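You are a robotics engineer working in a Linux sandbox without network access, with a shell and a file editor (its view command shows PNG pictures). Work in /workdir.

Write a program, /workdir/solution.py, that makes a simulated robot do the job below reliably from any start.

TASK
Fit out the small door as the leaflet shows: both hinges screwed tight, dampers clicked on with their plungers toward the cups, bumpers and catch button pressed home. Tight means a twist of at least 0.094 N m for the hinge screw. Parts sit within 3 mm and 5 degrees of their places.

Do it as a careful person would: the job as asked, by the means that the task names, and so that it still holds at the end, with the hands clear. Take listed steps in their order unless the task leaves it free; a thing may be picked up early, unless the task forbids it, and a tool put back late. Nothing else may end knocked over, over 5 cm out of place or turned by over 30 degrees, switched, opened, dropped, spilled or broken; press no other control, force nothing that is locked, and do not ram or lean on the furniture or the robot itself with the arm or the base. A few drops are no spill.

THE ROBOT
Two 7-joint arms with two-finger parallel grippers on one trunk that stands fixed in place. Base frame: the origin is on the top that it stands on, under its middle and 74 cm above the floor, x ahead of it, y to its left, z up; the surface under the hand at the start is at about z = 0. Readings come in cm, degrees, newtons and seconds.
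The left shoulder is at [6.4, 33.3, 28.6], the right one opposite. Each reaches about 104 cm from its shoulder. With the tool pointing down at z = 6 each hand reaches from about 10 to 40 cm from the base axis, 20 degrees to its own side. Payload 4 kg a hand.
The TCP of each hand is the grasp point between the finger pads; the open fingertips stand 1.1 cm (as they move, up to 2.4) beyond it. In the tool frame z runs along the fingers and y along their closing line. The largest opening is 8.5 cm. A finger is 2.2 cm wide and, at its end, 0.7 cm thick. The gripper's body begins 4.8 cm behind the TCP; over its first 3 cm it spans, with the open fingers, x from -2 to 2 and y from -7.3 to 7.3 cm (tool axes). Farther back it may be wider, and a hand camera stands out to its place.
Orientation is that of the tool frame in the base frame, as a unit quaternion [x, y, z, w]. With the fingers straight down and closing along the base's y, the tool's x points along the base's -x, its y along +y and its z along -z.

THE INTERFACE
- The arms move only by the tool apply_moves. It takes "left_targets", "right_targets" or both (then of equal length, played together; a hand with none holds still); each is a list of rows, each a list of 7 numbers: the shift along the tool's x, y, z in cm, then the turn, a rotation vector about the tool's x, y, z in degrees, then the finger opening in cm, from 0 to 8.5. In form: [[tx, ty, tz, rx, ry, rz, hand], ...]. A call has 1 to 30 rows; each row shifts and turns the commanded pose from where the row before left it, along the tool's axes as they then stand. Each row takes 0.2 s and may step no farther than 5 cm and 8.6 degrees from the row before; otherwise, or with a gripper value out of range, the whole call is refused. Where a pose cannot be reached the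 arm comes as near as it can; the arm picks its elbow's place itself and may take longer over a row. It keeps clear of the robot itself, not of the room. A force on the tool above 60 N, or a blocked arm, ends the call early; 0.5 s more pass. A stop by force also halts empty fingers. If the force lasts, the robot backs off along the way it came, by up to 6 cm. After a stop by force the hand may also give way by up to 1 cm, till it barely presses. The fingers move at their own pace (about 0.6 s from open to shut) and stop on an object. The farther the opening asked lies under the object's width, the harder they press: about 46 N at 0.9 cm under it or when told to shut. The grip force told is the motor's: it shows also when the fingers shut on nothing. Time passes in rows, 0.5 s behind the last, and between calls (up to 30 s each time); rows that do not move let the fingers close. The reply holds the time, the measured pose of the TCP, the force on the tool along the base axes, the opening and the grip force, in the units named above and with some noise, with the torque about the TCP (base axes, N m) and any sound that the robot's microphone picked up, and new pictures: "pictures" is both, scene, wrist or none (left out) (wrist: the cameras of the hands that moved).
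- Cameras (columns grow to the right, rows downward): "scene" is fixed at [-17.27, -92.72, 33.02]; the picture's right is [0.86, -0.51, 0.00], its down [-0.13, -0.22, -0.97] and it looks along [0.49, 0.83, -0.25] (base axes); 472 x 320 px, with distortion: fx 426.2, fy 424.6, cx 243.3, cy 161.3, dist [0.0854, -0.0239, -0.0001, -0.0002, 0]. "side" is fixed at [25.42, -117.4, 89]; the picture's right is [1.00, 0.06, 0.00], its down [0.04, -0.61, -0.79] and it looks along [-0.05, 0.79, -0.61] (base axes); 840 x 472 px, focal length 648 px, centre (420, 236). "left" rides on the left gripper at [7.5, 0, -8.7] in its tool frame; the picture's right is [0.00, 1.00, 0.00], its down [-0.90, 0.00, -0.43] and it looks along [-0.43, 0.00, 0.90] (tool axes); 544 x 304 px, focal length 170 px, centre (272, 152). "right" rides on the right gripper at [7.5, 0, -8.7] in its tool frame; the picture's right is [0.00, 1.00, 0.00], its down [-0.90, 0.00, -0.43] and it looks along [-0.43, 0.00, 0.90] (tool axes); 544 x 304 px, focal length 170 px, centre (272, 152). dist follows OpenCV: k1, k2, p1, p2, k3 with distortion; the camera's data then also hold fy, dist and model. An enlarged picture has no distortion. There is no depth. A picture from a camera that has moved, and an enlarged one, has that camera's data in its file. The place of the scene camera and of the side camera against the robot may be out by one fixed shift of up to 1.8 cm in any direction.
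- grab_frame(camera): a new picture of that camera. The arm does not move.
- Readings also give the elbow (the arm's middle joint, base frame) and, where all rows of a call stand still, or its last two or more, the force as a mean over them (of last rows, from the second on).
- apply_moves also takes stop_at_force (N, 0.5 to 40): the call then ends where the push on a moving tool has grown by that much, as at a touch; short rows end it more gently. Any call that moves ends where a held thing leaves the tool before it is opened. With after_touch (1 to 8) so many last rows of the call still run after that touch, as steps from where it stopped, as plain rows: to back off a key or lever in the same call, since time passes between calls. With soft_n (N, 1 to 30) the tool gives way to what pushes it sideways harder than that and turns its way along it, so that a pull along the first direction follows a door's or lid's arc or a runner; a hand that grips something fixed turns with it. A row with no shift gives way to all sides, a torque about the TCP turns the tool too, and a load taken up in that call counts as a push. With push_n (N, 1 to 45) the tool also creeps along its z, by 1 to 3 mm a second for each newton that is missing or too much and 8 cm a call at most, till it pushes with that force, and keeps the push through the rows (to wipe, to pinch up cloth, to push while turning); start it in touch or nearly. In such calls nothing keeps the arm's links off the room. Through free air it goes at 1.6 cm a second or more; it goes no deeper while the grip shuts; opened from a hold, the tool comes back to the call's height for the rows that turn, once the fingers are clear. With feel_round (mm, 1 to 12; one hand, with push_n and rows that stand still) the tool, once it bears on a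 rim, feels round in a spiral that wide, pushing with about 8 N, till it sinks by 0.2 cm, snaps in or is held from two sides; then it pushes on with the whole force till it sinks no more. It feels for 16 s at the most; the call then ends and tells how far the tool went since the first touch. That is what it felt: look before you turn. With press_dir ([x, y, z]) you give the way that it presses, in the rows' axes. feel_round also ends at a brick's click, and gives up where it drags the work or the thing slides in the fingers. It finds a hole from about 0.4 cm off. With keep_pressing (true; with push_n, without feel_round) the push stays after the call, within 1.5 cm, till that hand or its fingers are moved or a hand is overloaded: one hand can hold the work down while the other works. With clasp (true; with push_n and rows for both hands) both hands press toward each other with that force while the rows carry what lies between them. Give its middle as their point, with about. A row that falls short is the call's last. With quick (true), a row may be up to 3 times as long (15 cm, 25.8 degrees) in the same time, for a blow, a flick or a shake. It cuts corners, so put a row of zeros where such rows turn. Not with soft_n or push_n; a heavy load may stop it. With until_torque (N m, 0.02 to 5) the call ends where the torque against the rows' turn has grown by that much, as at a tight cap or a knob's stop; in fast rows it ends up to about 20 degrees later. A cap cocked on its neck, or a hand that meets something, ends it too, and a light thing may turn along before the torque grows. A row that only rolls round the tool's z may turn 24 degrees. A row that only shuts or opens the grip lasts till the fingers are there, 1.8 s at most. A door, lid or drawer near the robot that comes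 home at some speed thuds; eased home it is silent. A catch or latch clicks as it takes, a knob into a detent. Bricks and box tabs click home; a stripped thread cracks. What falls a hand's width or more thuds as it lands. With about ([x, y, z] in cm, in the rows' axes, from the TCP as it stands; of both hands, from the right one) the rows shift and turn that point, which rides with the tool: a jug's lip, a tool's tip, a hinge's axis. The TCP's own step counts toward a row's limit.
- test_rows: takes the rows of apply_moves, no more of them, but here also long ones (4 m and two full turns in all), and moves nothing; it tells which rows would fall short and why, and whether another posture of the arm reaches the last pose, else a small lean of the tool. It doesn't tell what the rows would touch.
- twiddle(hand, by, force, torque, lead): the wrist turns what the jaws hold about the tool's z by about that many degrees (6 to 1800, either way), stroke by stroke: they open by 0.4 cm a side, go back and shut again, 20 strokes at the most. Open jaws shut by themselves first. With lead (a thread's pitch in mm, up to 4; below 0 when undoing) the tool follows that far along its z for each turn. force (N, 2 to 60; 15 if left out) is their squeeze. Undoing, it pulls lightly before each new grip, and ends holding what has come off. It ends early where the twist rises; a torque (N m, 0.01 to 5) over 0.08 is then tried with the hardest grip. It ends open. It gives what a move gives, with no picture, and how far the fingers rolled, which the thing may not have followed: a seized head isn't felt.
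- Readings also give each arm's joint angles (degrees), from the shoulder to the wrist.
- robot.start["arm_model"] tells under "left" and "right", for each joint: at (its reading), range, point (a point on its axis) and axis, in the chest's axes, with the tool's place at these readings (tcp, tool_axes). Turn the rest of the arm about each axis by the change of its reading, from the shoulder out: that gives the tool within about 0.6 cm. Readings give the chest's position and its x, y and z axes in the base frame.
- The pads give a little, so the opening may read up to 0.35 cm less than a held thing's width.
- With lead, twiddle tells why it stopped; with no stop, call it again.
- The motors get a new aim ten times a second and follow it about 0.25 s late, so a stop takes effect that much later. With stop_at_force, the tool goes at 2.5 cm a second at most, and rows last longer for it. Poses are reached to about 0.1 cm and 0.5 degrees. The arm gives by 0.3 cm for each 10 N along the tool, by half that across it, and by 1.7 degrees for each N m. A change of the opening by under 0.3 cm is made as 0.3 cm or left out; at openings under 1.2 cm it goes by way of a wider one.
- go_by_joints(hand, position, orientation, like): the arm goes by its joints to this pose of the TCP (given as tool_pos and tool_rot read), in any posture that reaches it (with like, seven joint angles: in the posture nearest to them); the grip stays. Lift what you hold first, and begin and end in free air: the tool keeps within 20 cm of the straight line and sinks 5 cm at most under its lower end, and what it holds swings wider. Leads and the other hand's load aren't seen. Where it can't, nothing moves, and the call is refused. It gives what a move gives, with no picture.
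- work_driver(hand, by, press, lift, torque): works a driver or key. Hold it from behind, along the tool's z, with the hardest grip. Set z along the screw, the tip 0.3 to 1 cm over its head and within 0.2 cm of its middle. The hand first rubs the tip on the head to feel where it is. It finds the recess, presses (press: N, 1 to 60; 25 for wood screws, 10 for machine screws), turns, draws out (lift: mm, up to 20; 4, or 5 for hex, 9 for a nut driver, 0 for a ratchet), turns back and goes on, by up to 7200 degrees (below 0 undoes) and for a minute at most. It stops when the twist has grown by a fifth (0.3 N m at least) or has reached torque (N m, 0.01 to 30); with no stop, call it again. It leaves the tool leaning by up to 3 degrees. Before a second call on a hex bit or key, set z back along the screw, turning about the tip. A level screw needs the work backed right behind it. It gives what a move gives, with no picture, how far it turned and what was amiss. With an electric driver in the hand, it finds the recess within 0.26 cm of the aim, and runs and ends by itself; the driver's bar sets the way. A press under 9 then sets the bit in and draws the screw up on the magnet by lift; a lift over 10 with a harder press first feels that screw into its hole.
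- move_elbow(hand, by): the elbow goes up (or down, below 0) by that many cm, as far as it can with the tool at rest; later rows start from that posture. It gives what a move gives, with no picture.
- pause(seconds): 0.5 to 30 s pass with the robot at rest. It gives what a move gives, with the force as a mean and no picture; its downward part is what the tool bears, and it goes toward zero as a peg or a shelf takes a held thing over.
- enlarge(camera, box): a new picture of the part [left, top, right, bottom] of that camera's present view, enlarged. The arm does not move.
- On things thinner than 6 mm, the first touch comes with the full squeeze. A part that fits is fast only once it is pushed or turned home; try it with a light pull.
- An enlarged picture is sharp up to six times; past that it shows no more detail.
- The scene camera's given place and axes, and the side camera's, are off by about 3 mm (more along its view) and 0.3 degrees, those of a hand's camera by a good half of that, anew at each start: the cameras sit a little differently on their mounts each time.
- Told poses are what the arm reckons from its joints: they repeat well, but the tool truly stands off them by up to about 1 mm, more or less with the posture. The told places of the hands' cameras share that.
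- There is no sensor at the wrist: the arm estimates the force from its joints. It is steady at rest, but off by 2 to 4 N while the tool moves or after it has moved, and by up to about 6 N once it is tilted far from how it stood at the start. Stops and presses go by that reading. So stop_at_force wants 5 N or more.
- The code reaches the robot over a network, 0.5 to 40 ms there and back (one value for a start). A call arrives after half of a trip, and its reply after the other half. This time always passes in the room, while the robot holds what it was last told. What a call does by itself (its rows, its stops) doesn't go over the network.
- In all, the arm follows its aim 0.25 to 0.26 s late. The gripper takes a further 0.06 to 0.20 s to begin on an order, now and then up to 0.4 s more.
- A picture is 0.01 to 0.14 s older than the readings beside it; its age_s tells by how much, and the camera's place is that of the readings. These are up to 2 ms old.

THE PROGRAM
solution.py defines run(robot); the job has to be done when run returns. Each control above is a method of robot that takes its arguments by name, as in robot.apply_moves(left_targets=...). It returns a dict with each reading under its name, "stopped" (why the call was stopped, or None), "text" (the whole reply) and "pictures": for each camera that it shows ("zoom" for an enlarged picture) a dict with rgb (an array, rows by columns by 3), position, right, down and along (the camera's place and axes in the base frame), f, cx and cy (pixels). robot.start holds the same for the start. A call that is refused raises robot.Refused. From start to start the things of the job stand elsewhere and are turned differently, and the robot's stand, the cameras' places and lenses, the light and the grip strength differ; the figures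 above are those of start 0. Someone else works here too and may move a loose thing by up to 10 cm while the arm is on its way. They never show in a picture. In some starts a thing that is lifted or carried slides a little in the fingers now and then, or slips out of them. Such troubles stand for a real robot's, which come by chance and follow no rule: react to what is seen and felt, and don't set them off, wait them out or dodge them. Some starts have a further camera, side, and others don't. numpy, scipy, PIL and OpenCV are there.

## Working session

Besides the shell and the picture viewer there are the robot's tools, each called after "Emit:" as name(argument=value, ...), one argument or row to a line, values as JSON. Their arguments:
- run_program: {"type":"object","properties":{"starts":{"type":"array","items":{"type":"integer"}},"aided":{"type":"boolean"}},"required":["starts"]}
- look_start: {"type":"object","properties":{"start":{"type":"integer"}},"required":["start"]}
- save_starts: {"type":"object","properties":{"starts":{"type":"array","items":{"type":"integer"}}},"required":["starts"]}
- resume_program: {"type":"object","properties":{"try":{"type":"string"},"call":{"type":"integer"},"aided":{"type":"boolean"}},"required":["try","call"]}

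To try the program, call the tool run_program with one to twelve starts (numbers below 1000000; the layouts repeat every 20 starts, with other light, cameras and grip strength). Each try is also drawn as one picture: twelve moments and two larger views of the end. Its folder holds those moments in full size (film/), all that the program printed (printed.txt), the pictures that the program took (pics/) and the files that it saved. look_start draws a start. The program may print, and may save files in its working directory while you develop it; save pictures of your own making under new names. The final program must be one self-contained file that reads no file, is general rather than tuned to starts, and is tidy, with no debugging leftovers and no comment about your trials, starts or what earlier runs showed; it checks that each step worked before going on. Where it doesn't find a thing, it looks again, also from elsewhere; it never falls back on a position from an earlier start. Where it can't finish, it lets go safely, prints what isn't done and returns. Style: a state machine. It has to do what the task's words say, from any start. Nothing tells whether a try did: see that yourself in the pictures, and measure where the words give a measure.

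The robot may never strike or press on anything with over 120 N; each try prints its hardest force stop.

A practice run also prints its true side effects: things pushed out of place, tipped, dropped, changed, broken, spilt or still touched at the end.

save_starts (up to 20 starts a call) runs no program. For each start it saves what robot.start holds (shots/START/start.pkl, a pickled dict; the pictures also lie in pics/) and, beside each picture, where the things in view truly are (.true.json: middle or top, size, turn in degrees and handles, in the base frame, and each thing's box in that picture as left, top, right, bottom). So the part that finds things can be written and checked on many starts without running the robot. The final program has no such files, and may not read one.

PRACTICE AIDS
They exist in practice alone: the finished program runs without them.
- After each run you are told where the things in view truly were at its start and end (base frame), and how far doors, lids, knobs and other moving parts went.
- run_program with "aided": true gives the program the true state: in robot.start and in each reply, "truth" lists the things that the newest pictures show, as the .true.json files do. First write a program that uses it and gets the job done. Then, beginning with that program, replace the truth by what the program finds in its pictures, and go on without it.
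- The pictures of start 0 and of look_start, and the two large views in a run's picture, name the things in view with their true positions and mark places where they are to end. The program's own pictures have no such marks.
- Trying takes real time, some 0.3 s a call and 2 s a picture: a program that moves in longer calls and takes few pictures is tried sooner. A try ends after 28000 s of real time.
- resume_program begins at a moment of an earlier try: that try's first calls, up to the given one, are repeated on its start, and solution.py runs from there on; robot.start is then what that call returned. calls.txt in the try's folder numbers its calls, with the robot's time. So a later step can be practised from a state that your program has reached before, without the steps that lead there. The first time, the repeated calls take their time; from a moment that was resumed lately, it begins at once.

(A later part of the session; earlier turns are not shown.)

```bash
cd /workdir; cat src/e_door.py src/g_find.py src/h_pegs.py
```

```text
# ----------------------------------------------------------------------------- the door

def grey(rgb):
    return np.asarray(rgb, np.float32).mean(2)


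def find_holes(view, height, centre, reach):
    """Dark dots of a drilled hole's size on a plain light face."""
    plan = Plan(view, height, centre, reach, np.clip(0.7 / view.scale(np.r_[centre[:2], height]), 0.02, 0.06))
    light = grey(plan.rgb)
    radius = HOLE_RADIUS / plan.step
    ratio = light / np.maximum(cv2.morphologyEx(light, cv2.MORPH_CLOSE, disc(1.7 * radius)), 1.0)
    count, _, stats, centres = cv2.connectedComponentsWithStats(((ratio < 0.68) & plan.seen).astype(np.uint8))
    holes, half = [], int(2.2 * radius) + 1
    rows, columns = np.mgrid[-half:half + 1, -half:half + 1]
    for (_, _, width, tall, area), (column, row) in zip(stats[1:], centres[1:]):
        c, r = int(round(column)), int(round(row))
        window = np.s_[max(r - half, 0):r + half + 1, max(c - half, 0):c + half + 1]
        if not 0.45 < area / (np.pi * radius ** 2) < 1.7 or max(width, tall) > 3.2 * radius \
                or ratio[window].shape != rows.shape or not plan.seen[window].all():
            continue
        away = np.hypot(columns + c - column, rows + r - row) / radius
        if np.percentile(ratio[window][(away > 1.6) & (away < 2.2)], 10) < 0.85:
            continue
        weight = np.clip((0.88 - ratio[window]) / 0.35, 0, 1) * (away < 1.6)
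        holes.append(plan.point(c + (weight * columns).sum() / weight.sum(), r + (weight * rows).sum() / weight.sum()))
    return np.array(holes).reshape(-1, 3)


def fit_flat(model, seen):
    """The level pose that lays model points onto seen ones."""
    a, b = model - model.mean(0), seen - seen.mean(0)
    rot = rot_z(np.degrees(np.arctan2(np.sum(a[:, 0] * b[:, 1] - a[:, 1] * b[:, 0]), np.sum(a[:, :2] * b[:, :2]))))
    return Pose(seen.mean(0) - rot @ model.mean(0), rot)


def pair_up(expected, seen, within):
    """Indices of expected points and of the seen ones that lie near them."""
    if len(seen) == 0:
        return np.zeros(0, int), np.zeros(0, int)
    apart = np.linalg.norm(expected[:, None, :2] - seen[None, :, :2], axis=2)
    found = np.nonzero(apart.min(1) < within)[0]
    return found, apart.argmin(1)[found]


def match_door(holes, least=5, within=0.4):
    """The door's pose from the pattern of its holes, or None."""
    best, best_score = None, least - 1.0
    spans = np.linalg.norm(holes[:, None] - holes[None], axis=2)
    for i in range(len(DOOR_HOLES)):
        for j in range(i):
            span = np.linalg.norm(DOOR_HOLES[i] - DOOR_HOLES[j])
            for pair in np.argwhere(np.abs(spans - span) < within) if span > 10 else ():
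                guess = fit_flat(DOOR_HOLES[[i, j]], holes[pair])
                ours, theirs = pair_up(guess.at(DOOR_HOLES), holes, within)
                if len(ours) >= least and np.ptp(DOOR_HOLES[ours, 1]) > 1:
                    door = fit_flat(DOOR_HOLES[ours], holes[theirs])
                    score = len(ours) - np.linalg.norm(door.at(DOOR_HOLES[ours]) - holes[theirs], axis=1).mean()
                    if score > best_score:
                        best, best_score = door, score
    return best


def calibrate(views, door):
    """A camera's mount and the door's pose, from views of the door's holes out of several tool poses."""
    sights = []
    for view in views:
        holes = find_holes(view, door.pos[2], door.pos, 19.0)
        ours, theirs = pair_up(door.at(DOOR_HOLES), holes, 0.9)
        if len(ours):
            sights.append((view, DOOR_HOLES[ours], view.pixels(holes[theirs])))
    if len(sights) < 3:
        raise Failed("too few views of the door's holes")

    def unpack(x):
        return Pose(x[:3], from_vector(x[3:6])), Pose(door.pos + x[6:9], rot_z(door.yaw + x[9]))

    def misses(x):
        mount, placed = unpack(x)
        out = [x[:3] / 0.2, x[3:6] / 0.25, x[8:9] / 0.15]
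        for view, model, pixels in sights:
            view.camera = view.told @ mount
            out.append((view.on_plane(pixels, placed.pos[2]) - placed.at(model))[:, :2].ravel() / 0.015)
        return np.concatenate(out)

    fit = least_squares(misses, np.zeros(10), loss="soft_l1", f_scale=2.0)
    return (*unpack(fit.x), 0.015 * np.sqrt(np.mean(fit.fun[7:] ** 2)))


def whiteness(view, door):
    """The colour that the door's white face has in a view."""
    face = view.cover([door.at(corners(span(13.0), (-5.0, 8.0), (0.0,)))]) & view.unhidden
    return np.median(view.tones[face], axis=0)[1:]


# ----------------------------------------------------------------------------- finding the larger things

def speckled(view, scale):
    """Evidence of chipboard, in a view with so many pixels to a cm."""
    light = view.tones[..., 0]
    rough = np.uint8(np.clip(1000.0 * np.abs(blur(light, 0.04 * scale) - blur(light, 0.16 * scale)), 0, 255))
    return ramp(cv2.medianBlur(rough, 2 * min(int(0.35 * scale), 25) + 1), 20.0, 60.0)


def colourless(view, scale):
    """Evidence of metal, paper or grey plastic, as against wood and chipboard."""
    return ramp(cv2.morphologyEx(view.tones[..., 1], cv2.MORPH_CLOSE, disc(0.17 * scale)), 0.3, 0.1)


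def green(view, scale):
    return ramp(blur(view.tones[..., 2], 0.05 * scale), 0.15, 0.4)


def orange(view, scale):
    tones = blur(view.tones, 0.05 * scale)
    return np.minimum(ramp(tones[..., 1], 0.8, 1.2), ramp(tones[..., 2], 0.15, 0.0))


def yellow(view, scale):
    tones = blur(view.tones, 0.03 * scale)
    return np.minimum(ramp(tones[..., 1], 0.5, 0.9), ramp(tones[..., 2], 0.08, 0.22))


def beech(view, scale):
    """Evidence of the block's wood, which is a shade redder than the table's."""
    _, warm, greenness = cv2.split(blur(view.tones, 0.1 * scale))
    shade, wooden = greenness - 0.15 * warm, np.abs(warm - 0.5) < 0.2
    return ramp(shade - np.median(shade[wooden]), -0.005, -0.025) * wooden


def search(view, evidence, solid, poses, reach, step, band, known=()):
    """Matches a shape at some poses within a reach of the first one, leaving known bodies out."""
    plan = Plan(view, poses[0].pos[2], poses[0].pos, reach, step)
    free = ~view.cover([block for body in known for block in body.blocks], 2)
    smooth = blur(evidence * free, 0.4 * step * view.scale(poses[0].pos))
    return match(plan, plan.lay(smooth) * plan.seen, solid, poses, band)


def all_round(place, step, whole=360, rot=np.eye(3)):
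    return [Pose(place, rot_z(yaw) @ rot) for yaw in range(0, whole, step)]


def find_board(view, solid, centre, reach, known):
    place = np.r_[centre[:2], BOARD_TOP]
    evidence = speckled(view, view.scale(place))
    score, pose = search(view, evidence, solid, all_round(place, 4, 180), reach, 0.3, 1.2, known)[0]
    if score < 0.4 * np.prod(np.ptp(solid.corners[:, :2], axis=0)):
        return None
    return fit(solid, slide(pose), (0.5, 0.5, 3.0), [Sight(view, evidence, known, 0.3)])[0]


def find_leaflet(view, centre, reach, known):
    place = np.r_[centre[:2], 0.0]
    evidence = colourless(view, view.scale(place))
    poses = [Pose(place, rot_z(yaw) @ rot_y(LEAFLET_LEAN)) for yaw in range(-30, 31, 2)]
    score, pose = search(view, evidence, LEAFLET, poses, reach, 0.5, 2.0, known)[0]
    return pose if score > 500.0 else None


def find_driver(view, solid, top, colour, centre, reach):
    """A screwdriver that stands upright, known by its colour."""
    place = np.r_[centre[:2], top]
    evidence = colour(view, view.scale(place))
    score, pose = search(view, evidence, solid, all_round(place, 6, 90), reach, 0.2, 0.6)[0]
    return pose if score > 0.4 * np.ptp(solid.corners[:, 0]) ** 2 else None


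def find_block(views, driver, hand_driver):
    """The block that the two screwdrivers stand in."""
    place = np.r_[(driver.pos + hand_driver.pos)[:2] / 2, BLOCK_TOP]
    guess = Pose(place, rot_z(heading(driver.pos - hand_driver.pos) + 90.0))
    known = [Body(DRIVER, driver), Body(HAND_DRIVER, hand_driver)]
    sights = [Sight(view, beech(view, view.scale(place)), known, 0.5) for view in views]
    return fit(BLOCK, slide(guess), (0.6, 0.8, 7.0), sights)[0]


def fit_hinge(views, guess, known=(), spread=1.0):
    """A hinge's pose on a board or on the table, where it may lie askew."""
    pivot = guess.at([3.0, 0.0, 0.5])

    def place(x):
        rot = rot_z(x[3]) @ guess.rot @ rot_y(x[4]) @ rot_x(x[5])
        return Pose(pivot + x[:3] - rot @ [3.0, 0.0, 0.5], rot)

    sights = [Sight(view, colourless(view, view.scale(pivot)), known) for view in views]
    return fit(HINGE, place, spread * np.array([0.4, 0.4, 0.5, 4.0, 5.0, 4.0]), sights, 0.01)


def find_hinges(view, centre, reach, known):
    """The hinges in a view, best first."""
    evidence = colourless(view, view.scale(np.r_[centre[:2], BOARD_TOP]))
    found, known = [], list(known)
    for _ in range(2):
        poses = [pose for height, tilt in ((BOARD_TOP + 0.5, 3.0), (1.6, -6.0))
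                 for pose in all_round(np.r_[centre[:2], height], 5, 360, rot_y(tilt))]
        score, pose = search(view, evidence, HINGE, poses, reach, 0.15, 0.5, known)[0]
        if score > 10.0:
            found.append((score, fit_hinge([view], pose, known)))
            known.append(Body(HINGE, pose))
    return found


def find_dampers(view, centre, reach, known):
    """The dampers that sit on the rails of their board, best first."""
    place = np.r_[centre[:2], RAIL_TOP + 1.3]
    evidence = colourless(view, view.scale(place))
    found, known = [], list(known)
    for _ in range(2):
        score, pose = search(view, evidence, DAMPER, all_round(place, 6), reach, 0.12, 0.5, known)[0]
        if score > 3.0:
            found.append((score, fit(DAMPER, slide(pose), (0.4, 0.4, 6.0), [Sight(view, evidence, known)])))
            known.append(Body(DAMPER, pose))
    return found


# ----------------------------------------------------------------------------- finding the small parts

def surroundings(image, scale):
    """The median of an image over a few cm."""
    shrink = max(1.0, scale / 5.0)
    small = cv2.resize(image, None, fx=1 / shrink, fy=1 / shrink, interpolation=cv2.INTER_AREA)
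    return cv2.resize(ndimage.median_filter(small, 15), image.shape[::-1])


def unlike_ground(view, scale, grounds, known):
    """Evidence of a small part on the table or on one of the grounds (boards and door)."""
    light, warm, _ = cv2.split(view.tones)
    filled = cv2.morphologyEx(warm, cv2.MORPH_CLOSE, disc(0.1 * scale))
    evidence = ramp(filled / np.clip(surroundings(filled, scale), 0.38, 0.7), 0.72, 0.35)
    for ground in grounds:
        top = ground.pose.at(ground.solid.corners[1::2])
        face = cv2.erode(np.uint8(view.cover([top])), disc(0.2 * scale)) > 0
        evidence[view.cover(ground.blocks, 0.2 * scale)] = 0.0
        if face.any() and ground.solid is DOOR:
            evidence[face] = ramp(light - surroundings(light, scale), -0.15, -0.55)[face]
            evidence[view.cover([ground.pose.at(ring(*cup, 2.0, 16)[0]) for cup in CUPS])] = 0.0
        elif face.any():
            evidence[face] = ramp(filled / np.median(filled[face]), 0.62, 0.3)[face]
    evidence[view.cover([block for body in known for block in body.blocks], 0.15 * scale)] = 0.0
    brass = yellow(view, scale) * ~view.cover([block for body in known if body.solid is LEAFLET_ZONE for block in body.blocks])
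    return np.where(brass > 0.0, np.maximum(evidence, brass), evidence) * view.unhidden


def ground_at(point, grounds):
    """The height of the surface under a point."""
    for ground in grounds:
        if np.all(np.abs(ground.pose.local(point)[:2]) < ground.solid.corners[:, :2].max(0)):
            return ground.pose.pos[2]
    return 0.0


def blobs(view, evidence, scale, grounds):
    """The points on the table or the grounds where something of a small part's size may be."""
    count, _, stats, centres = cv2.connectedComponentsWithStats(np.uint8(blur(evidence, 0.08 * scale) > 0.3))
    points = []
    for area, centre in zip(stats[1:, cv2.CC_STAT_AREA], centres[1:]):
        for height in sorted({0.0} | {ground.pose.pos[2] for ground in grounds}, reverse=True):
            point = view.on_plane(centre, height + 0.5)
            if ground_at(point, grounds) == height and 0.2 < area / view.scale(point) ** 2 < 7.0:
                points.append(point - 0.5 * UP)
                break
    return points


class Part:
    """A small part as it was seen: its kind, its pose, its tilt from upright and the height it rests on."""

    def __init__(self, peg, pose, tilt, ground, score):
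        self.peg, self.pose, self.tilt, self.ground, self.score = peg, pose, tilt, ground, score
        self.solid = peg.solid


def colour_fits(view, peg, pose):
    """Whether a part's head has the colour of its kind: steel, dark rubber or brass."""
    head = view.cover([pose.at(0.7 * peg.solid.blocks[1])]) & view.unhidden
    if not head.any():
        return False
    light, warm, _ = view.tones[head].T
    around = np.median(view.tones[view.cover([pose.at(3.0 * peg.solid.blocks[1])]), 0])
    if peg is BUTTON:
        return np.percentile(warm, 75) > 0.6 or np.median(light) > 5.3
    return np.median(warm) < 0.45


def identify(view, evidence, point, on_board, pegs):
    """The likeliest readings of what lies at a point, best first."""
    plan = Plan(view, point[2] + 0.5, point, 2.6, 0.06)
    laid = plan.lay(blur(evidence, 0.02 * view.scale(point)))
    parts = []
    for peg in pegs:
        for tilt in peg.rests + ((0.0,) if on_board else ()):
            poses = [peg.lying(point, tilt, yaw) for yaw in range(0, 360, 12 if tilt % 180 else 360)]
            if not tilt:
                poses = [Pose(point + peg.stands * UP)]
            score, pose = match(plan, laid, peg.solid if tilt else peg.cap, poses, 0.2)[0]
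            if colour_fits(view, peg, pose):
                parts.append(Part(peg, pose, tilt, point[2], score))
    return sorted(parts, key=lambda part: -part.score)
```

```bash
cd /workdir; cat src/i_room.py src/j_survey.py tools/e11.py
```

```text
# ----------------------------------------------------------------------------- keeping clear

TABLE = Solid([(span(150.0), span(150.0), (-10.0, 0.0))], step=100.0)
COLUMN = Solid([(span(4.8), span(2.0), (0.0, 33.0)), (span(2.0), span(4.8), (0.0, 33.0))], step=100.0)
POLE = Solid([(span(4.5), span(4.5), (0.0, 90.0))], step=100.0)
DRIVER_ZONE = Solid([(span(2.15), span(2.15), (-13.4, 0.0)), (span(3.8), span(0.5), (-12.3, -11.3)),
                     (span(1.0), span(1.0), (-15.6, -13.4))], step=100.0)
HAND_DRIVER_ZONE = Solid([(span(1.8), span(1.8), (-12.6, 0.2))], step=100.0)
DRIVER_IN_HAND = Solid([(span(2.1), span(2.1), (-13.4, 0.0)), (span(4.3), span(0.6), (-12.5, -11.0)),
                        (span(0.9), span(0.9), (-17.0, -13.4)), (span(0.3), span(0.3), (-DRIVER_LENGTH, -17.0))], step=100.0)
WRIST = Solid([(span(4.1), span(4.1), (-10.5, -7.0)), (span(4.6), span(4.6), (-36.0, -10.5)),
               ((3.8, 10.4), span(2.2), (-12.5, -8.1)), ((4.6, 7.5), span(4.6), (-21.0, -14.0))], step=100.0)


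def boxes_of(bodies):
    """The middles, axes and half sizes of the boxes round the blocks of some bodies."""
    return (np.vstack([body.pose.at(body.solid.middles) for body in bodies]),
            np.vstack([[body.pose.rot] * len(body.solid.middles) for body in bodies]),
            np.vstack([body.solid.halves for body in bodies]))


def limbs(starts, ends, radius):
    """Boxes round the links of an arm."""
    along = unit(ends - starts)
    side = unit(np.cross(along, (0.01, 0.0, 1.0)))
    halves = np.full(starts.shape, radius)
    halves[:, 0] += np.linalg.norm(ends - starts, axis=1) / 2
    return (starts + ends) / 2, np.stack([along, side, np.cross(along, side)], axis=2), halves


def gaps(ours, theirs, enough):
    """For each of our boxes, the gap to the nearest of theirs, exact only where it is less than enough."""
    offset = theirs[0][None] - ours[0][:, None]
    outside = np.abs(np.einsum("nmi,mij->nmj", offset, theirs[1])) - theirs[2]
    near, other = np.nonzero(outside.max(2) - np.linalg.norm(ours[2], axis=1)[:, None] < enough)
    a, b = ours[1][near].transpose(0, 2, 1), theirs[1][other].transpose(0, 2, 1)
    axes = np.concatenate([a, b, unit(np.cross(a[:, :, None], b[:, None] + 1e-4).reshape(-1, 9, 3))], axis=1)
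    apart = (np.abs(axes @ offset[near, other, :, None]) - np.abs(axes @ ours[1][near]) @ ours[2][near, :, None]
             - np.abs(axes @ theirs[1][other]) @ theirs[2][other, :, None])
    least = np.full(len(ours[0]), float(enough))
    np.minimum.at(least, near, apart.max(axis=(1, 2), initial=-np.inf))
    return least


class Room:
    """What is known of the things on the table."""

    def __init__(self, shoulders):
        self.fixed = [Body(TABLE, Pose(np.zeros(3))), Body(POLE, Pose(np.zeros(3)))]
        self.fixed += [Body(COLUMN, Pose(np.r_[at[:2], 0.0], rot_z(yaw))) for at in shoulders for yaw in (0, 45)]
        self.things = {}
        self.parts = []

    def named(self, *beginnings):
        return [body for name, body in self.things.items() if name.startswith(beginnings)]

    @property
    def grounds(self):
        return self.named("door", "screw board", "hinge board")

    @property
    def fittings(self):
        """All but the grounds and the small parts."""
        return self.fixed[1:] + [body for body in self.things.values() if body not in self.grounds]

    def bodies(self, but=()):
        return [body for body in self.fixed + list(self.things.values()) + self.parts if body not in but]


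class Hand(Arm):
    """An arm that plans its ways round the things in the room, and uses its camera."""

    def __init__(self, robot, name):
        super().__init__(robot, name)
        self.eye = Eye(self)
        self.room = self.other = self.door = self.load = None
        self.side = np.sign(self.kin.shoulder[1])
        self.home = Pose([26.0, 56.0 * self.side, 33.0], aim(180.0 + 45.0 * self.side))
        self.hub = Pose([32.0, 14.0 * self.side, 36.0], aim(180.0))

    def outline(self, poses, gap, load):
        """The boxes round the hand, its load and its forearm at some poses, and the gap each should keep."""
        pos, rot = np.array([pose.pos for pose in poses]), np.array([pose.rot for pose in poses])
        own = [Body(fingers(round(gap, 1)), Pose(np.zeros(3))), Body(WRIST, Pose(np.zeros(3)))]
        middles, axes, halves = boxes_of(own + ([load] if load else []))
        _, wrist, elbow = self.kin.posture(poses)
        hand = (pos[:, None] + middles @ rot.transpose(0, 2, 1), rot[:, None] @ axes, np.tile(halves, (len(pos), 1, 1)))
        boxes = [np.concatenate([part, limb[:, None]], axis=1) for part, limb in zip(hand, limbs(wrist, elbow, 4.6))]
        margins = np.r_[0.02 + 0.035 * np.abs(2.4 - middles[:, 2]), 1.5]
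        return [part.reshape(-1, *part.shape[2:]) for part in boxes], margins

    def spare(self, poses, gap=None, load=None, but=()):
        """How much room the hand has to spare at each of some poses, up to 2 cm."""
        other = self.other
        things = [boxes_of(self.room.bodies(but)), other.outline([other.goal], other.gap, other.load)[0],
                  limbs(other.kin.shoulder[None], other.reading("elbow")[None], 5.0)]
        boxes, margins = self.outline(poses, self.opening if gap is None else gap, load)
        least = gaps(boxes, [np.concatenate(column) for column in zip(*things)], 4.0)
        return np.minimum((least.reshape(len(poses), -1) - margins).min(1), 2.0)

    def effort(self, a, b):
        return np.linalg.norm(b.pos - a.pos) / 4.0 + np.linalg.norm(to_vector(b.rot @ a.rot.T)) / 8.0

    def leg(self, a, b, joints, flipped, spare):
        """The poses from a to b (none where both are high enough to go by the joints) and
        the joints at the end; None where the way is barred."""
        long_load = self.load is not None and self.load.solid is DRIVER_IN_HAND
        if min(a.pos[2], b.pos[2]) > 29.0 and not long_load:
            postures = self.kin.posture([b])[0][:, 0][::-1 if flipped else 1]
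            easy = postures[self.kin.easy(postures)]
            return ([], easy[0]) if self.kin.reaches([b])[0] else None
        leg = None if flipped else self.kin.lead(joints, a, b)
        if leg is None or (abs(leg[1][2]) > max(40.0, abs(joints[2]) + 10.0) and not long_load):
            return None
        close = [pose for p, q in zip([a] + leg[0], leg[0]) for pose in between(p, q, 0, 2.0, 4.0)]
        return leg if self.spare(close, max(self.opening, self.gap), self.load).min() > spare else None

    def way_to(self, goal):
        """The legs (poses, joints at the end, end) that lead to a goal through free air, or None."""
        nodes = [self.goal, goal, self.hub]
        for end in nodes[:2]:
            upright = aim(lean_and_yaw(end.rot)[1])
            nodes += [Pose(np.r_[end.pos[:2], height], upright) for height in (20.0, 31.0, 44.0)]
            nodes += [end.raised(5.0), end.raised(13.0), end.backed(9.0).raised(1.0),
                      end.raised(max(30.0 - end.pos[2], 2.0))]
        nodes.append(nodes[-1])
        wanted = np.minimum(self.spare(nodes, max(self.opening, self.gap), self.load) - 0.15, 0.8)
        wanted[2:] = 0.8
        queue, done, count = [(0.0, 0, 0.0, 0, 0, [], self.joints)], set(), 0
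        while queue:
            _, _, cost, last, index, legs, joints = heapq.heappop(queue)
            if index in done:
                continue
            if index != last:
                leg = self.leg(nodes[last], nodes[index], joints, index == len(nodes) - 1,
                               min(wanted[last], wanted[index]))
                if leg is None or (index == 1 and not self.kin.comfortable(leg[1])):
                    continue
                legs, joints = legs + [(*leg, nodes[index])], leg[1]
            if index == 1:
                return legs
            done.add(index)
            for k in set(range(len(nodes))) - done:
                total, count = cost + 2.0 + self.effort(nodes[index], nodes[k]), count + 1
                heapq.heappush(queue, (total + self.effort(nodes[k], goal), count, total, index, k, legs, joints))
        return None

    def travel(self, goal):
        """Goes to a goal; tells whether there was a way."""
        if self.effort(self.goal, goal) < 0.2:
            return self.line(goal)
        legs = self.way_to(goal)
        for by_rows, stage in groupby(legs or [], key=lambda leg: bool(leg[0])):
            stage = list(stage)
            poses = [pose for leg in stage for pose in leg[0]]
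            if not by_rows:
                _, joints, end = stage[-1]
                if not self.swing_to(end, joints):
                    if not (self.swing_to(self.hub, self.kin.posture([self.hub])[0][0, 0]) and self.swing_to(end, joints)):
                        return False
            elif not self.would_reach(poses):
                return False
            elif not self.fly(poses):
                raise Failed(f"the {self.name} arm was held up on its way")
        return legs is not None

    def park(self):
        if self.off(self.home)[0] > 2.0 and not self.travel(self.home):
            raise Failed(f"the {self.name} arm finds no way back")

    def stations(self, point, distance, lean=0.0, unlike=None):
        """Poses to see a point from, best first. The line of sight should lean so much from
        the vertical, and differ from that of an earlier view."""
        poses = [Eye.station(point, distance + more, aim(yaw, pitch), above) for yaw in range(0, 360, 30)
                 for pitch, above in ((0, 22), (0, 5), (-20, 22), (-45, 22), (20, 22), (20, 5)) for more in (0, 7, 16)]
        poses = [pose for pose, fine in zip(poses, self.kin.reaches(poses)) if fine]
        poses = [pose for pose, spare in zip(poses, self.spare(poses) if poses else ()) if spare > 1.0]
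        around = point + np.vstack([ring(0.0, 0.0, 0.0, 0.7, 6)[0], 0.5 * UP])
        hiders = self.room.fittings + self.room.grounds
        options = []
        for pose in poses:
            eye = pose.at(CAMERA.pos)
            line = unit(eye - point)
            cost = 0.5 * self.effort(self.goal, pose) + 0.4 * abs(np.degrees(np.arccos(line[2])) - lean)
            cost += 0.9 * (np.linalg.norm(eye - point) - distance)
            cost += 8.0 * np.any([body.hides(eye, around) for body in hiders], axis=0).sum()
            if unlike is not None:
                cost += 0.8 * max(0.0, 50.0 - np.linalg.norm(swing(line, unit(unlike.camera.pos - point))))
            options.append((cost, pose))
        return [pose for cost, pose in sorted(options, key=lambda option: option[0]) if cost < 60.0]

    def look(self, points, margin=0.0, density=0.0):
        self.rest()
        return self.eye.look(points, margin, density)

    def look_at(self, point, distance, margin, lean=0.0, unlike=None, density=0.0):
        """Goes where a point can be seen well, and looks."""
        for station in self.stations(np.asarray(point, float), distance, lean, unlike)[:8]:
            if self.travel(station):
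                return self.look(point, margin, density)
        raise Failed(f"the {self.name} hand can't get a view")


# ----------------------------------------------------------------------------- surveying the table

class Bench:
    """The two hands and the room, and the ways of finding things in it."""

    def __init__(self, robot):
        self.robot = robot
        self.left, self.right = self.hands = Hand(robot, "left"), Hand(robot, "right")
        self.left.other, self.right.other = self.right, self.left
        self.room = self.left.room = self.right.room = Room([hand.kin.shoulder for hand in self.hands])
        self.things = self.room.things

    def use(self, hand):
        """Gets the other hand out of this one's way."""
        hand.other.park()
        return hand

    def nearest_hand(self, point):
        return self.left if point[1] > -5.0 else self.right

    def overviews(self, near, density, hand=None):
        """Yields wide views from above, those nearest to a place first, each with its middle."""
        places = [np.array([x, y, 0.0]) for x in (26.0, 35.0) for y in (-48.0, -28.0, -8.0, 8.0, 28.0, 48.0)]
        for place in sorted(places, key=lambda place: np.linalg.norm(place[:2] - near[:2])):
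            viewer = self.use(hand or self.nearest_hand(place))
            if viewer.travel(Pose(place + (1.0, 0.0, 32.0), aim(180.0))):
                yield viewer.look(place + corners(span(20.0), span(22.0), (0.0,)), 0.0, density), place

    def scan(self, what, near, density, finder):
        """Looks from one place after another until the finder finds something."""
        for view, place in self.overviews(np.array(near), density):
            found = finder(view, place)
            if found is not None:
                return found
        raise Failed(f"{what} not found")

    def place_door(self, door):
        """Takes note of where the door is, and of what is fitted to it."""
        if "door" in self.things:
            change = door @ self.things["door"].pose.inverse()
            for body in self.room.named("door", "fitted"):
                body.pose = change @ body.pose
        else:
            self.things["door"] = Body(DOOR, door)

    def find_door(self):
        def finder(view, place):
            door = match_door(find_holes(view, DOOR_TOP, place, 32.0))
            return door and (door, view)

        middle, found = np.array([34.0, -2.0, 0.0]), None
        if self.use(self.left).travel(Pose(middle + (-2.0, 0.0, 36.0), aim(-90.0, -8.0))):
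            found = finder(self.left.look(middle + corners(span(29.0), span(26.0), (0.0,)), 0.0, 10.0), middle)
        door, view = found or self.scan("the door", middle, 13.0, finder)
        self.place_door(door)
        return view

    def calibrate(self, hand):
        """Finds the mount and the colour cast of a hand's camera from the door."""
        door, views = self.things["door"].pose, []
        outward = heading(door.pos - self.use(hand).kin.shoulder)
        for yaw, pitch in ((60.0, 0.0), (140.0, -25.0), (220.0, 20.0), (300.0, -10.0)):
            stations = [Eye.station(door.pos, distance, aim(outward + yaw, share * pitch), 16.0)
                        for share, distance in ((1.0, 38.0), (0.6, 38.0), (1.0, 42.0), (0.3, 42.0), (0.0, 44.0))]
            if any(hand.kin.reaches([s])[0] and hand.spare([s])[0] > 1.0 and hand.travel(s) for s in stations):
                views.append(hand.look(door.at(DOOR_HOLES), 1.0, 13.0))
        hand.eye.mount, door, miss = calibrate(views, door)
        if miss > 0.06:
            raise Failed(f"the {hand.name} camera's views of the door disagree")
        hand.eye.white = views[0].white + whiteness(views[0], door)
        self.place_door(Pose(np.r_[door.pos[:2], DOOR_TOP], door.rot))

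    def find_drivers(self):
        def finder(view, place):
            driver = find_driver(view, DRIVER, DRIVER_TOP, green, place, 28.0)
            other = find_driver(view, HAND_DRIVER, HAND_DRIVER_TOP, orange, place, 28.0)
            return driver and other and (driver, other, view)

        driver, other, view = self.scan("the screwdrivers", (35.0, -28.0), 8.0, finder)
        block = find_block([view], driver, other)
        self.things["driver"] = Body(DRIVER_ZONE, Pose(driver.pos, block.rot))
        self.things["hand driver"] = Body(HAND_DRIVER_ZONE, Pose(other.pos, block.rot))
        self.things["block"] = Body(BLOCK, block)

    def find_board(self, name, solid, near):
        self.things.pop(name, None)
        known = list(self.things.values())
        pose = self.scan(f"the {name}", near, 15.0, lambda view, place: find_board(view, solid, place, 28.0, known))
        self.things[name] = Body(solid, pose)

def run(robot):
    t0=time.time()
    B = Bench(robot); L, R = B.hands
    def lap(s): log(s, 't', max(L.reply['t'],R.reply['t']), 'real', round(time.time()-t0), 'cpu', round(time.process_time()))
    for h in B.hands: h.line(Pose(np.r_[h.goal.pos[:2], max(31, h.goal.pos[2])], h.goal.rot))
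    B.things['unknown'] = Body(Solid([((12,80),span(80),(0,27))],step=100), Pose([0,0,0]))
    v = B.find_door(); door = B.things['door']; L.eye.white = v.white = whiteness(v, door.pose); v.__dict__.pop('tones')
    B.things['leaflet'] = Body(LEAFLET_ZONE, find_leaflet(v, (50,0), 40, [door])); lap('door')
    B.find_drivers(); del B.things['unknown']; lap('drivers')
    B.calibrate(R); B.calibrate(L); lap('calibrated')
    B.find_board('hinge board', HINGE_BOARD, (35,28)); B.find_drivers(); B.find_board('screw board', SCREW_BOARD, (26,-28)); lap('boards')
    sb = B.things['screw board'].pose.pos; pts = []
    for k,(v,place) in zip(range(3), B.overviews(np.array([10,sb[1]]), 17, R)):
        sc = v.scale(place); ev = unlike_ground(v, sc, B.room.grounds, B.room.fittings); keep(f'o{k}', v)
        for p in blobs(v, ev, sc, B.room.grounds):
            if 6<p[0]<45 and -62<p[1]<-5 and p[2]!=DOOR_TOP and all(np.linalg.norm(p-q)>1.2 for q in pts): pts.append(p)
    lap(f'{len(pts)} blobs')
    for k,p in enumerate(pts[:11]):
        try:
            v = R.look_at(p+0.4*UP, 21, 2.5, 10); keep(f'p{k}a', v)
            v = R.look_at(p+0.4*UP, 21, 2.5, 45, v); keep(f'p{k}b', v)
        except Failed as e: print(k, p.round(), e)
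    lap('done')
    pickle.dump(dict(pts=pts, things={k:(b.pose.pos,b.pose.rot) for k,b in B.things.items()}), open('out.pkl','wb'))
    R.park()
```

```bash
cd /workdir; cat tools/lv.py tools/mock.py tools/dbg.py tools/mk; ls runs | tail -30; ls runs/022_start40; cat runs/022_start44/log.txt
```

```text
import pickle, numpy as np, cv2, glob, sys
exec(''.join(open(f).read() for f in sorted(glob.glob('/workdir/src/[a-h]_*.py'))))
np.set_printoptions(precision=2, suppress=True, linewidth=160)
def load(f):
    d = pickle.load(open(f,'rb')); v = View.__new__(View); v.white=np.zeros(2,np.float32); v.__dict__.update(d)
    for k in ('told','camera','tool'): setattr(v,k,Pose(*d[k]))
    if not hasattr(v,'rgb'): v.rgb = cv2.imread(f[:-4]+'.png')[...,::-1].copy()
    return v
def tri(*obs):
    A=np.zeros((3,3)); b=np.zeros(3)
    for v,p in obs:
        r=unit(v.rays(np.array(p,float))); M=np.eye(3)-np.outer(r,r); A+=M; b+=M@v.camera.pos
    return np.linalg.solve(A,b)
def data(n):
    d = glob.glob(f'/workdir/runs/01[5-7]_start{n+20}')[0]; o = pickle.load(open(d+'/out.pkl','rb'))
    T = o['truth']
    sys.path.insert(0,'/workdir/tools'); import os; os.chdir('/workdir'); from truth import things
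    for t in things(n):
        if not any(x['name']==t['name'] and np.linalg.norm(np.array(x['centre'])-t['centre'])<0.5 for x in T): T.append(t)
    whites={}
    def white(arm):
        if arm not in whites:
            v=load(f'{d}/c{arm[0].upper()}0.pkl'); v.rgb=v.rgb.astype(np.float32); dd=Pose(o[arm][2],rot_z(o[arm][3]))
            whites[arm]=np.median(v.tones[v.cover([dd.at(corners((-13,13),(-5,8),(0,)))])&v.unhidden],0)[1:]
        return whites[arm]
    def view(name):
        v = load(f'{d}/{name}.pkl'); arm = 'right' if name[0]=='R' or name[:2]=='cR' else 'left'
        if arm in o: v.camera = v.told @ Pose(*o[arm][:2])
        v.rgb = v.rgb.astype(np.float32); v.white=white(arm)
        return v
    return o, (lambda name: [t for t in T if t['name'].startswith(name) and 'size' in t]), view
def mont(ims, cols, out='/workdir/view/a.png'):
    ims=[np.clip(i if i.ndim==3 else np.dstack([i]*3),0,255).astype(np.uint8) for i in ims]
    h=max(i.shape[0] for i in ims); w=max(i.shape[1] for i in ims)
    ims=[np.pad(i,((0,h-i.shape[0]+2),(0,w-i.shape[1]+2),(0,0))) for i in ims]
    while len(ims)%cols: ims.append(np.zeros_like(ims[0]))
    cv2.imwrite(out,np.vstack([np.hstack(ims[i:i+cols]) for i in range(0,len(ims),cols)])[...,::-1])
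def label(im, s):
    im=np.ascontiguousarray(np.clip(im if im.ndim==3 else np.dstack([im]*3),0,255).astype(np.uint8)); cv2.putText(im,str(s),(2,12),0,0.42,(255,255,0),1,cv2.LINE_AA); return im
def draw(view, bodies, around=None, size=None, scale=3, base=None):
    im = np.clip(view.rgb if base is None else np.dstack([base*100+128]*3),0,255)
    if around is None: lo=np.zeros(2,int); hi=np.array(im.shape[1::-1])
    else:
        c=view.pixels(np.array(around,float)); r=size*view.scale(np.array(around,float)); lo=np.round(c-r).astype(int); hi=np.round(c+r).astype(int)
        scale = scale/(hi[0]-lo[0]) if scale>20 else scale
    M=np.array([[scale,0,-lo[0]*scale],[0,scale,-lo[1]*scale]],float)
    out=cv2.warpAffine(im,M,tuple(np.round((hi-lo)*scale).astype(int)),flags=cv2.INTER_CUBIC).clip(0,255).astype(np.uint8)
    for b,col in zip(bodies,[(0,255,0),(255,0,0),(0,200,255),(255,0,255)]*9):
        p=b.solid.edges(b.pose.local(view.camera.pos))[0]
        for q in (view.pixels(b.pose.at(p))-lo)*scale: cv2.circle(out,tuple(np.round(np.clip(q,-9999,9999)*8).astype(int)),5,col,-1,cv2.LINE_AA,3)
    return out
def hinge_truth(t):
    rot = rot_z(t['yaw']-90) @ rot_y(t['tilt'])
    return Pose(np.array(t['centre']) - rot @ [3.45,0,0.12], rot)
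def P(t,z,dy=0): return Pose([*t['centre'][:2],z],rot_z(t['yaw']+dy))
def scene(n):
    o,T,view=data(n); door=Body(DOOR,P(T('small door')[0],1.9))
    v=view('R4'); e=find_driver(v,DRIVER,DRIVER_TOP,green,(38,-30),25); h=find_driver(v,HAND_DRIVER,HAND_DRIVER_TOP,orange,(38,-30),25)
    if h is None: h=Pose(np.r_[T('cross')[0]['centre'][:2],19.6])
    b=find_block([v,view('R1')],e,h); sb=Body(SCREW_BOARD,find_board(view('R1'),SCREW_BOARD,(25,-28),30,[door]))
    col=Solid(rounds=[(0,0,0,4.9,30,4.9)],step=5)
    known=[Body(BLOCK,b),Body(DRIVER,e),Body(HAND_DRIVER,h),Body(col,Pose([6.4,-33.3,0]))]
    return o,T,view,[door,sb],known
exec(open('/workdir/tools/lv.py').read())
exec(''.join(open(f).read() for f in sorted(glob.glob('/workdir/src/[i-y]_*.py'))))
class Mock:
    def __init__(s,n): s.start=pickle.load(open(f'/workdir/shots/{n}/start.pkl','rb'))
    def test_rows(s,**k): return {'text':'ok'}
def put(h,pose,joints=None):
    if joints is None: joints=h.kin.posture([pose])[0][0,0]
    h.reply=dict(h.reply); h.reply[h.name+'_joint angles']=joints; h.reply[h.name+'_tool_pos']=pose.pos; h.reply[h.name+'_tool_rot']=Rotation.from_matrix(pose.rot).as_quat()
    h.reply[h.name+'_elbow']=h.kin.posture([pose])[2][0]; h.goal=pose


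import pickle, time
np.set_printoptions(precision=2, suppress=True, linewidth=160)
def save(name, pic):
    cv2.imwrite(name+'.png', pic['rgb'][..., ::-1]); pickle.dump(pic, open(name+'.pkl', 'wb'))
def fixed_zoom(robot, cam, P, k, name):
    pic = robot.start['pictures'].get(cam) or robot.grab_frame(camera=cam)['pictures'][cam]
    H, W = pic['rgb'].shape[:2]
    d = np.asarray(P, float) - pic['position']; z = d @ pic['along']
    u, v = pic['cx'] + pic['f']*(d @ pic['right'])/z, pic['cy'] + pic['f']*(d @ pic['down'])/z
    w, h = W/k, H/k
    l = float(np.clip(u-w/2, 0, W-w)); t = float(np.clip(v-h/2, 0, H-h))
    save(name, robot.enlarge(camera=cam, box=[l, t, l+w, t+h])['pictures']['zoom'])
def go(A, *goals, **kw):
    poses = A.route(goals, 12, 22) if kw.get('quick') else A.route(goals)
    if not A.fly(poses, **kw):
        d, a = A.off(goals[-1]); print('  !', A.name, A.reply['stopped'], round(d,2), round(a,1), A.joints)
def truth(reply, name):
    t = reply.get('truth'); 
    if isinstance(t, dict): t = t.get('things', [x for v in t.values() if isinstance(v, dict) for x in v.get('things', [])])
    return [x for x in t if x['name'].startswith(name)]
def keep(name, view):
    cv2.imwrite(name+'.png', np.clip(view.rgb[..., ::-1]+0.5,0,255).astype(np.uint8)); pickle.dump({k: v for k, v in view.__dict__.items() if k in ('f','centre','gap','white')} | dict(told=(view.told.pos, view.told.rot), camera=(view.camera.pos, view.camera.rot), tool=(view.tool.pos, view.tool.rot)), open(name+'.pkl', 'wb'))
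def say(A, tag):
    r = A.reply; extra = [l for l in r['text'].split('\n') if not any(l.startswith(k) for k in ('t:', 'chest', 'left_', 'right_', 'left joints', 'right joints', 'truth'))]
    print(tag, f"t={r['t']}", A.pose.pos, 'F', A.force, 'gap', A.gap, [e[:110] for e in extra] or '')
def calib(A, E, door, tag):
    views = []
    base = heading(door.pos - A.kin.shoulder)
    for k, (dy, pitch) in enumerate([(50, 0), (135, -25), (225, 0), (310, -10), (180, 25)]):
        go(A, E.station(door.pos, 29, aim(base + dy, pitch), 18)); A.rest()
        views.append(E.look(door.at(DOOR_HOLES), 1.0)); keep(f'{tag}{k}', views[-1])
    E.mount, d, rms = calibrate(views, door)
    print(tag, 'mount', E.mount.pos.round(3).tolist(), to_vector(E.mount.rot).round(3).tolist(), 'door', d.pos.round(3).tolist(), round(d.yaw, 3), 'rms', round(rms, 4))
    return d
def hinge_truth(t):
    rot = rot_z(t['yaw']-90) @ rot_y(t['tilt'])
    return Pose(np.array(t['centre']) - rot @ [3.45,0,0.12], rot)
def near_truth(reply, name, P):
    return min(truth(reply, name), key=lambda t: np.linalg.norm(np.array(t['centre'])-P))
def tsay(robot, name):
    r = robot.grab_frame(camera='side')
    print('   truth', [(t['centre'], t['yaw'], t['tilt']) for t in truth(r, name) if 'yaw' in t])
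def setup17(robot):
    st = pickle.load(open('/workdir/shots/17/start.pkl','rb'))
    for k in ('arm_model','chest position','chest axes'): robot.start.setdefault(k, st[k])
    for c in ('left','right'): robot.start['pictures'].setdefault(c, st['pictures'][c])
    L, R = Arm(robot, 'left'), Arm(robot, 'right'); EL, ER = Eye(L), Eye(R)
    EL.mount = Pose([-0.112, -0.107, -0.29], from_vector([-0.072, -0.115, 0.196]))
    ER.mount = Pose([0.039, 0.166, -0.014], from_vector([0.208, -0.021, -0.147]))
    return L, R, EL, ER, Pose([31.296, -9.464, 1.848], rot_z(-93.379)), Pose([31.315, -9.551, 1.825], rot_z(-93.094))
def local_door(E, door, pts, name=None):
    E.arm.rest(); v = E.look(door.at(pts), 1.5)
    if name: keep(name, v)
    h = find_holes(v, door.pos[2], door.at(pts).mean(0), 6.0)
    a, b = pair_up(door.at(pts), h, 0.6)
    print('   holes off', (h[b]-door.at(pts)[a])[:, :2].round(3).tolist())
    return door.shifted((h[b]-door.at(pts)[a]).mean(0)) if len(a) else door

def lean_for(A, p, want=27.0):
    h = heading(A.kin.shoulder - np.asarray(p))
    for pitch in range(0, 60, 2):
        P = Pose(p, aim(h, pitch))
        if np.linalg.norm(P.pos - A.kin.wrist_length*P.rot[:,2] - A.kin.shoulder) > want: return h, pitch

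def steps(A, Q, dzs, limit):
    for dz in dzs:
        A.line(Q.raised(dz), stride=0.1); snd = [l for l in A.reply['text'].split('\n') if l.startswith('heard')]
        print('   ', round(dz,2), A.pose.pos-Q.pos, A.force, snd or '')
        if A.force[2] > limit or snd: break

_log = open('log.txt','w')
def log(*a):
    print(*a, file=_log, flush=True)
_wr = Arm.would_reach
def _would(self, poses):
    some = [poses[round(k)] for k in np.linspace(0, len(poses) - 1, min(len(poses), 30))]
    t = self.robot.test_rows(**{f"{self.name}_targets": self.rows(some)})["text"]
    if 'short' in t: log('  SHORT', self.goal.pos, '->', poses[-1].pos, *lean_and_yaw(poses[-1].rot), self.joints, len(poses), t[:200])
    return 'short' not in t
Arm.would_reach = _would
_wt = Hand.way_to
def _way(self, goal):
    t=time.process_time(); p=_wt(self, goal); t=time.process_time()-t
    if p is None or t>1.5: log('  way', self.name, self.goal.pos, '->', goal.pos, *lean_and_yaw(goal.rot), p and len(p), f'{t:.1f}s')
    return p
Hand.way_to = _way
_pl = Arm.play
def _play(self, poses, **o):
    j0, g0 = self.joints, self.goal
    ok = _pl(self, poses, **o)
    if len(poses) > 3 and not o and JOINTS:
        log('  play', self.name, len(poses), poses[-1].pos, *lean_and_yaw(poses[-1].rot), 'real', self.joints.round(0), 'model', self.kin.follow(j0, poses)[0].round(0))
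    if not ok and not o: log('  HELD', self.name, g0.pos, '->', poses[-1].pos, 'at', self.pose.pos, self.off(poses[-1]), self.reply['stopped'], self.joints, self.force)
    return ok
Arm.play = _play
JOINTS = False
_sw = Arm.swing_to
def _swing(self, pose, jj):
    t=max(self.reply['t'], self.other.reply['t']); j=self.joints; ok=_sw(self,pose,jj)
    if JOINTS or not ok: log('  swing', self.name, pose.pos, ok, j.round(0), self.joints.round(0), f"{self.reply['t']-t:.1f}s", self.pose.pos-pose.pos)
    return ok
Arm.swing_to=_swing
#!/bin/sh
cd /workdir; cat src/[a-z]_*.py tools/dbg.py "$@" > solution.py; python3 -m pyflakes solution.py 2>/dev/null | grep -v "imported but\|redefinition" | head; python3 -c "import ast;ast.parse(open('/workdir/solution.py').read())"
016_start24
016_start25
016_start26
016_start27
016_start28
016_start29
016_start30
017_start31
017_start32
017_start33
017_start34
017_start35
017_start36
017_start37
017_start38
017_start39
018_start11
019_start11
020_start11
021_start11
022_start40
022_start41
022_start44
022_start49
022_start52
022_start53
022_start54
022_start55
022_start57
022_start59
calls.txt
film
film.png
log.txt
o0.pkl
o0.png
o1.pkl
o1.png
o2.pkl
o2.png
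out.pkl
p0a.pkl
p0a.png
p0b.pkl
p0b.png
p10a.pkl
p10a.png
p10b.pkl
p10b.png
p1a.pkl
p1a.png
p2a.pkl
p2a.png
p2b.pkl
p2b.png
p3a.pkl
p3a.png
p3b.pkl
p3b.png
p4a.pkl
p4a.png
p4b.pkl
p4b.png
p5a.pkl
p5a.png
p5b.pkl
p5b.png
p6a.pkl
p6a.png
p6b.pkl
p6b.png
p7a.pkl
p7a.png
p7b.pkl
p7b.png
p8a.pkl
p8a.png
p8b.pkl
p8b.png
p9a.pkl
p9a.png
p9b.pkl
p9b.png
pics
printed.txt
solution.py
door t 25.4 real 15 cpu 1
drivers t 38.6 real 23 cpu 1
calibrated t 95.6 real 57 cpu 1
boards t 114.3 real 69 cpu 2
11 blobs t 124.7 real 81 cpu 3
  swing right [ 13.55 -47.75  30.  ] False [-83.  11.  16. 114. -18.  98. 164.] [-83.  11.  16. 114. -18.  98. 164.] 0.0s [0.   0.   0.03]
  swing right [ 18.33 -45.26  30.  ] False [-71.  -4.  -8. 116. 170. -87. -25.] [-71.  -4.  -8. 116. 170. -87. -25.] 0.0s [-0.05 -0.09 -0.05]
  swing right [  0.66 -14.94  30.  ] False [ 44.  -1. -20. 112.  -2.  88.  -4.] [ 44.  -1. -20. 112.  -2.  88.  -4.] 0.0s [12.25 -1.4   0.03]
  swing right [  0.66 -14.94  30.  ] False [ 30.   2.  -7.  95.   0.  83. -36.] [ 30.   2.  -7.  95.   0.  83. -36.] 0.0s [31.33  0.97  5.97]
  swing right [ 18.1  -34.04  29.93] False [-28.   8.   3. 117. 160. -95. -24.] [-28.   8.   3. 117. 160. -95. -24.] 0.0s [4.43 3.73 0.11]
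done t 331.7 real 208 cpu 10
```

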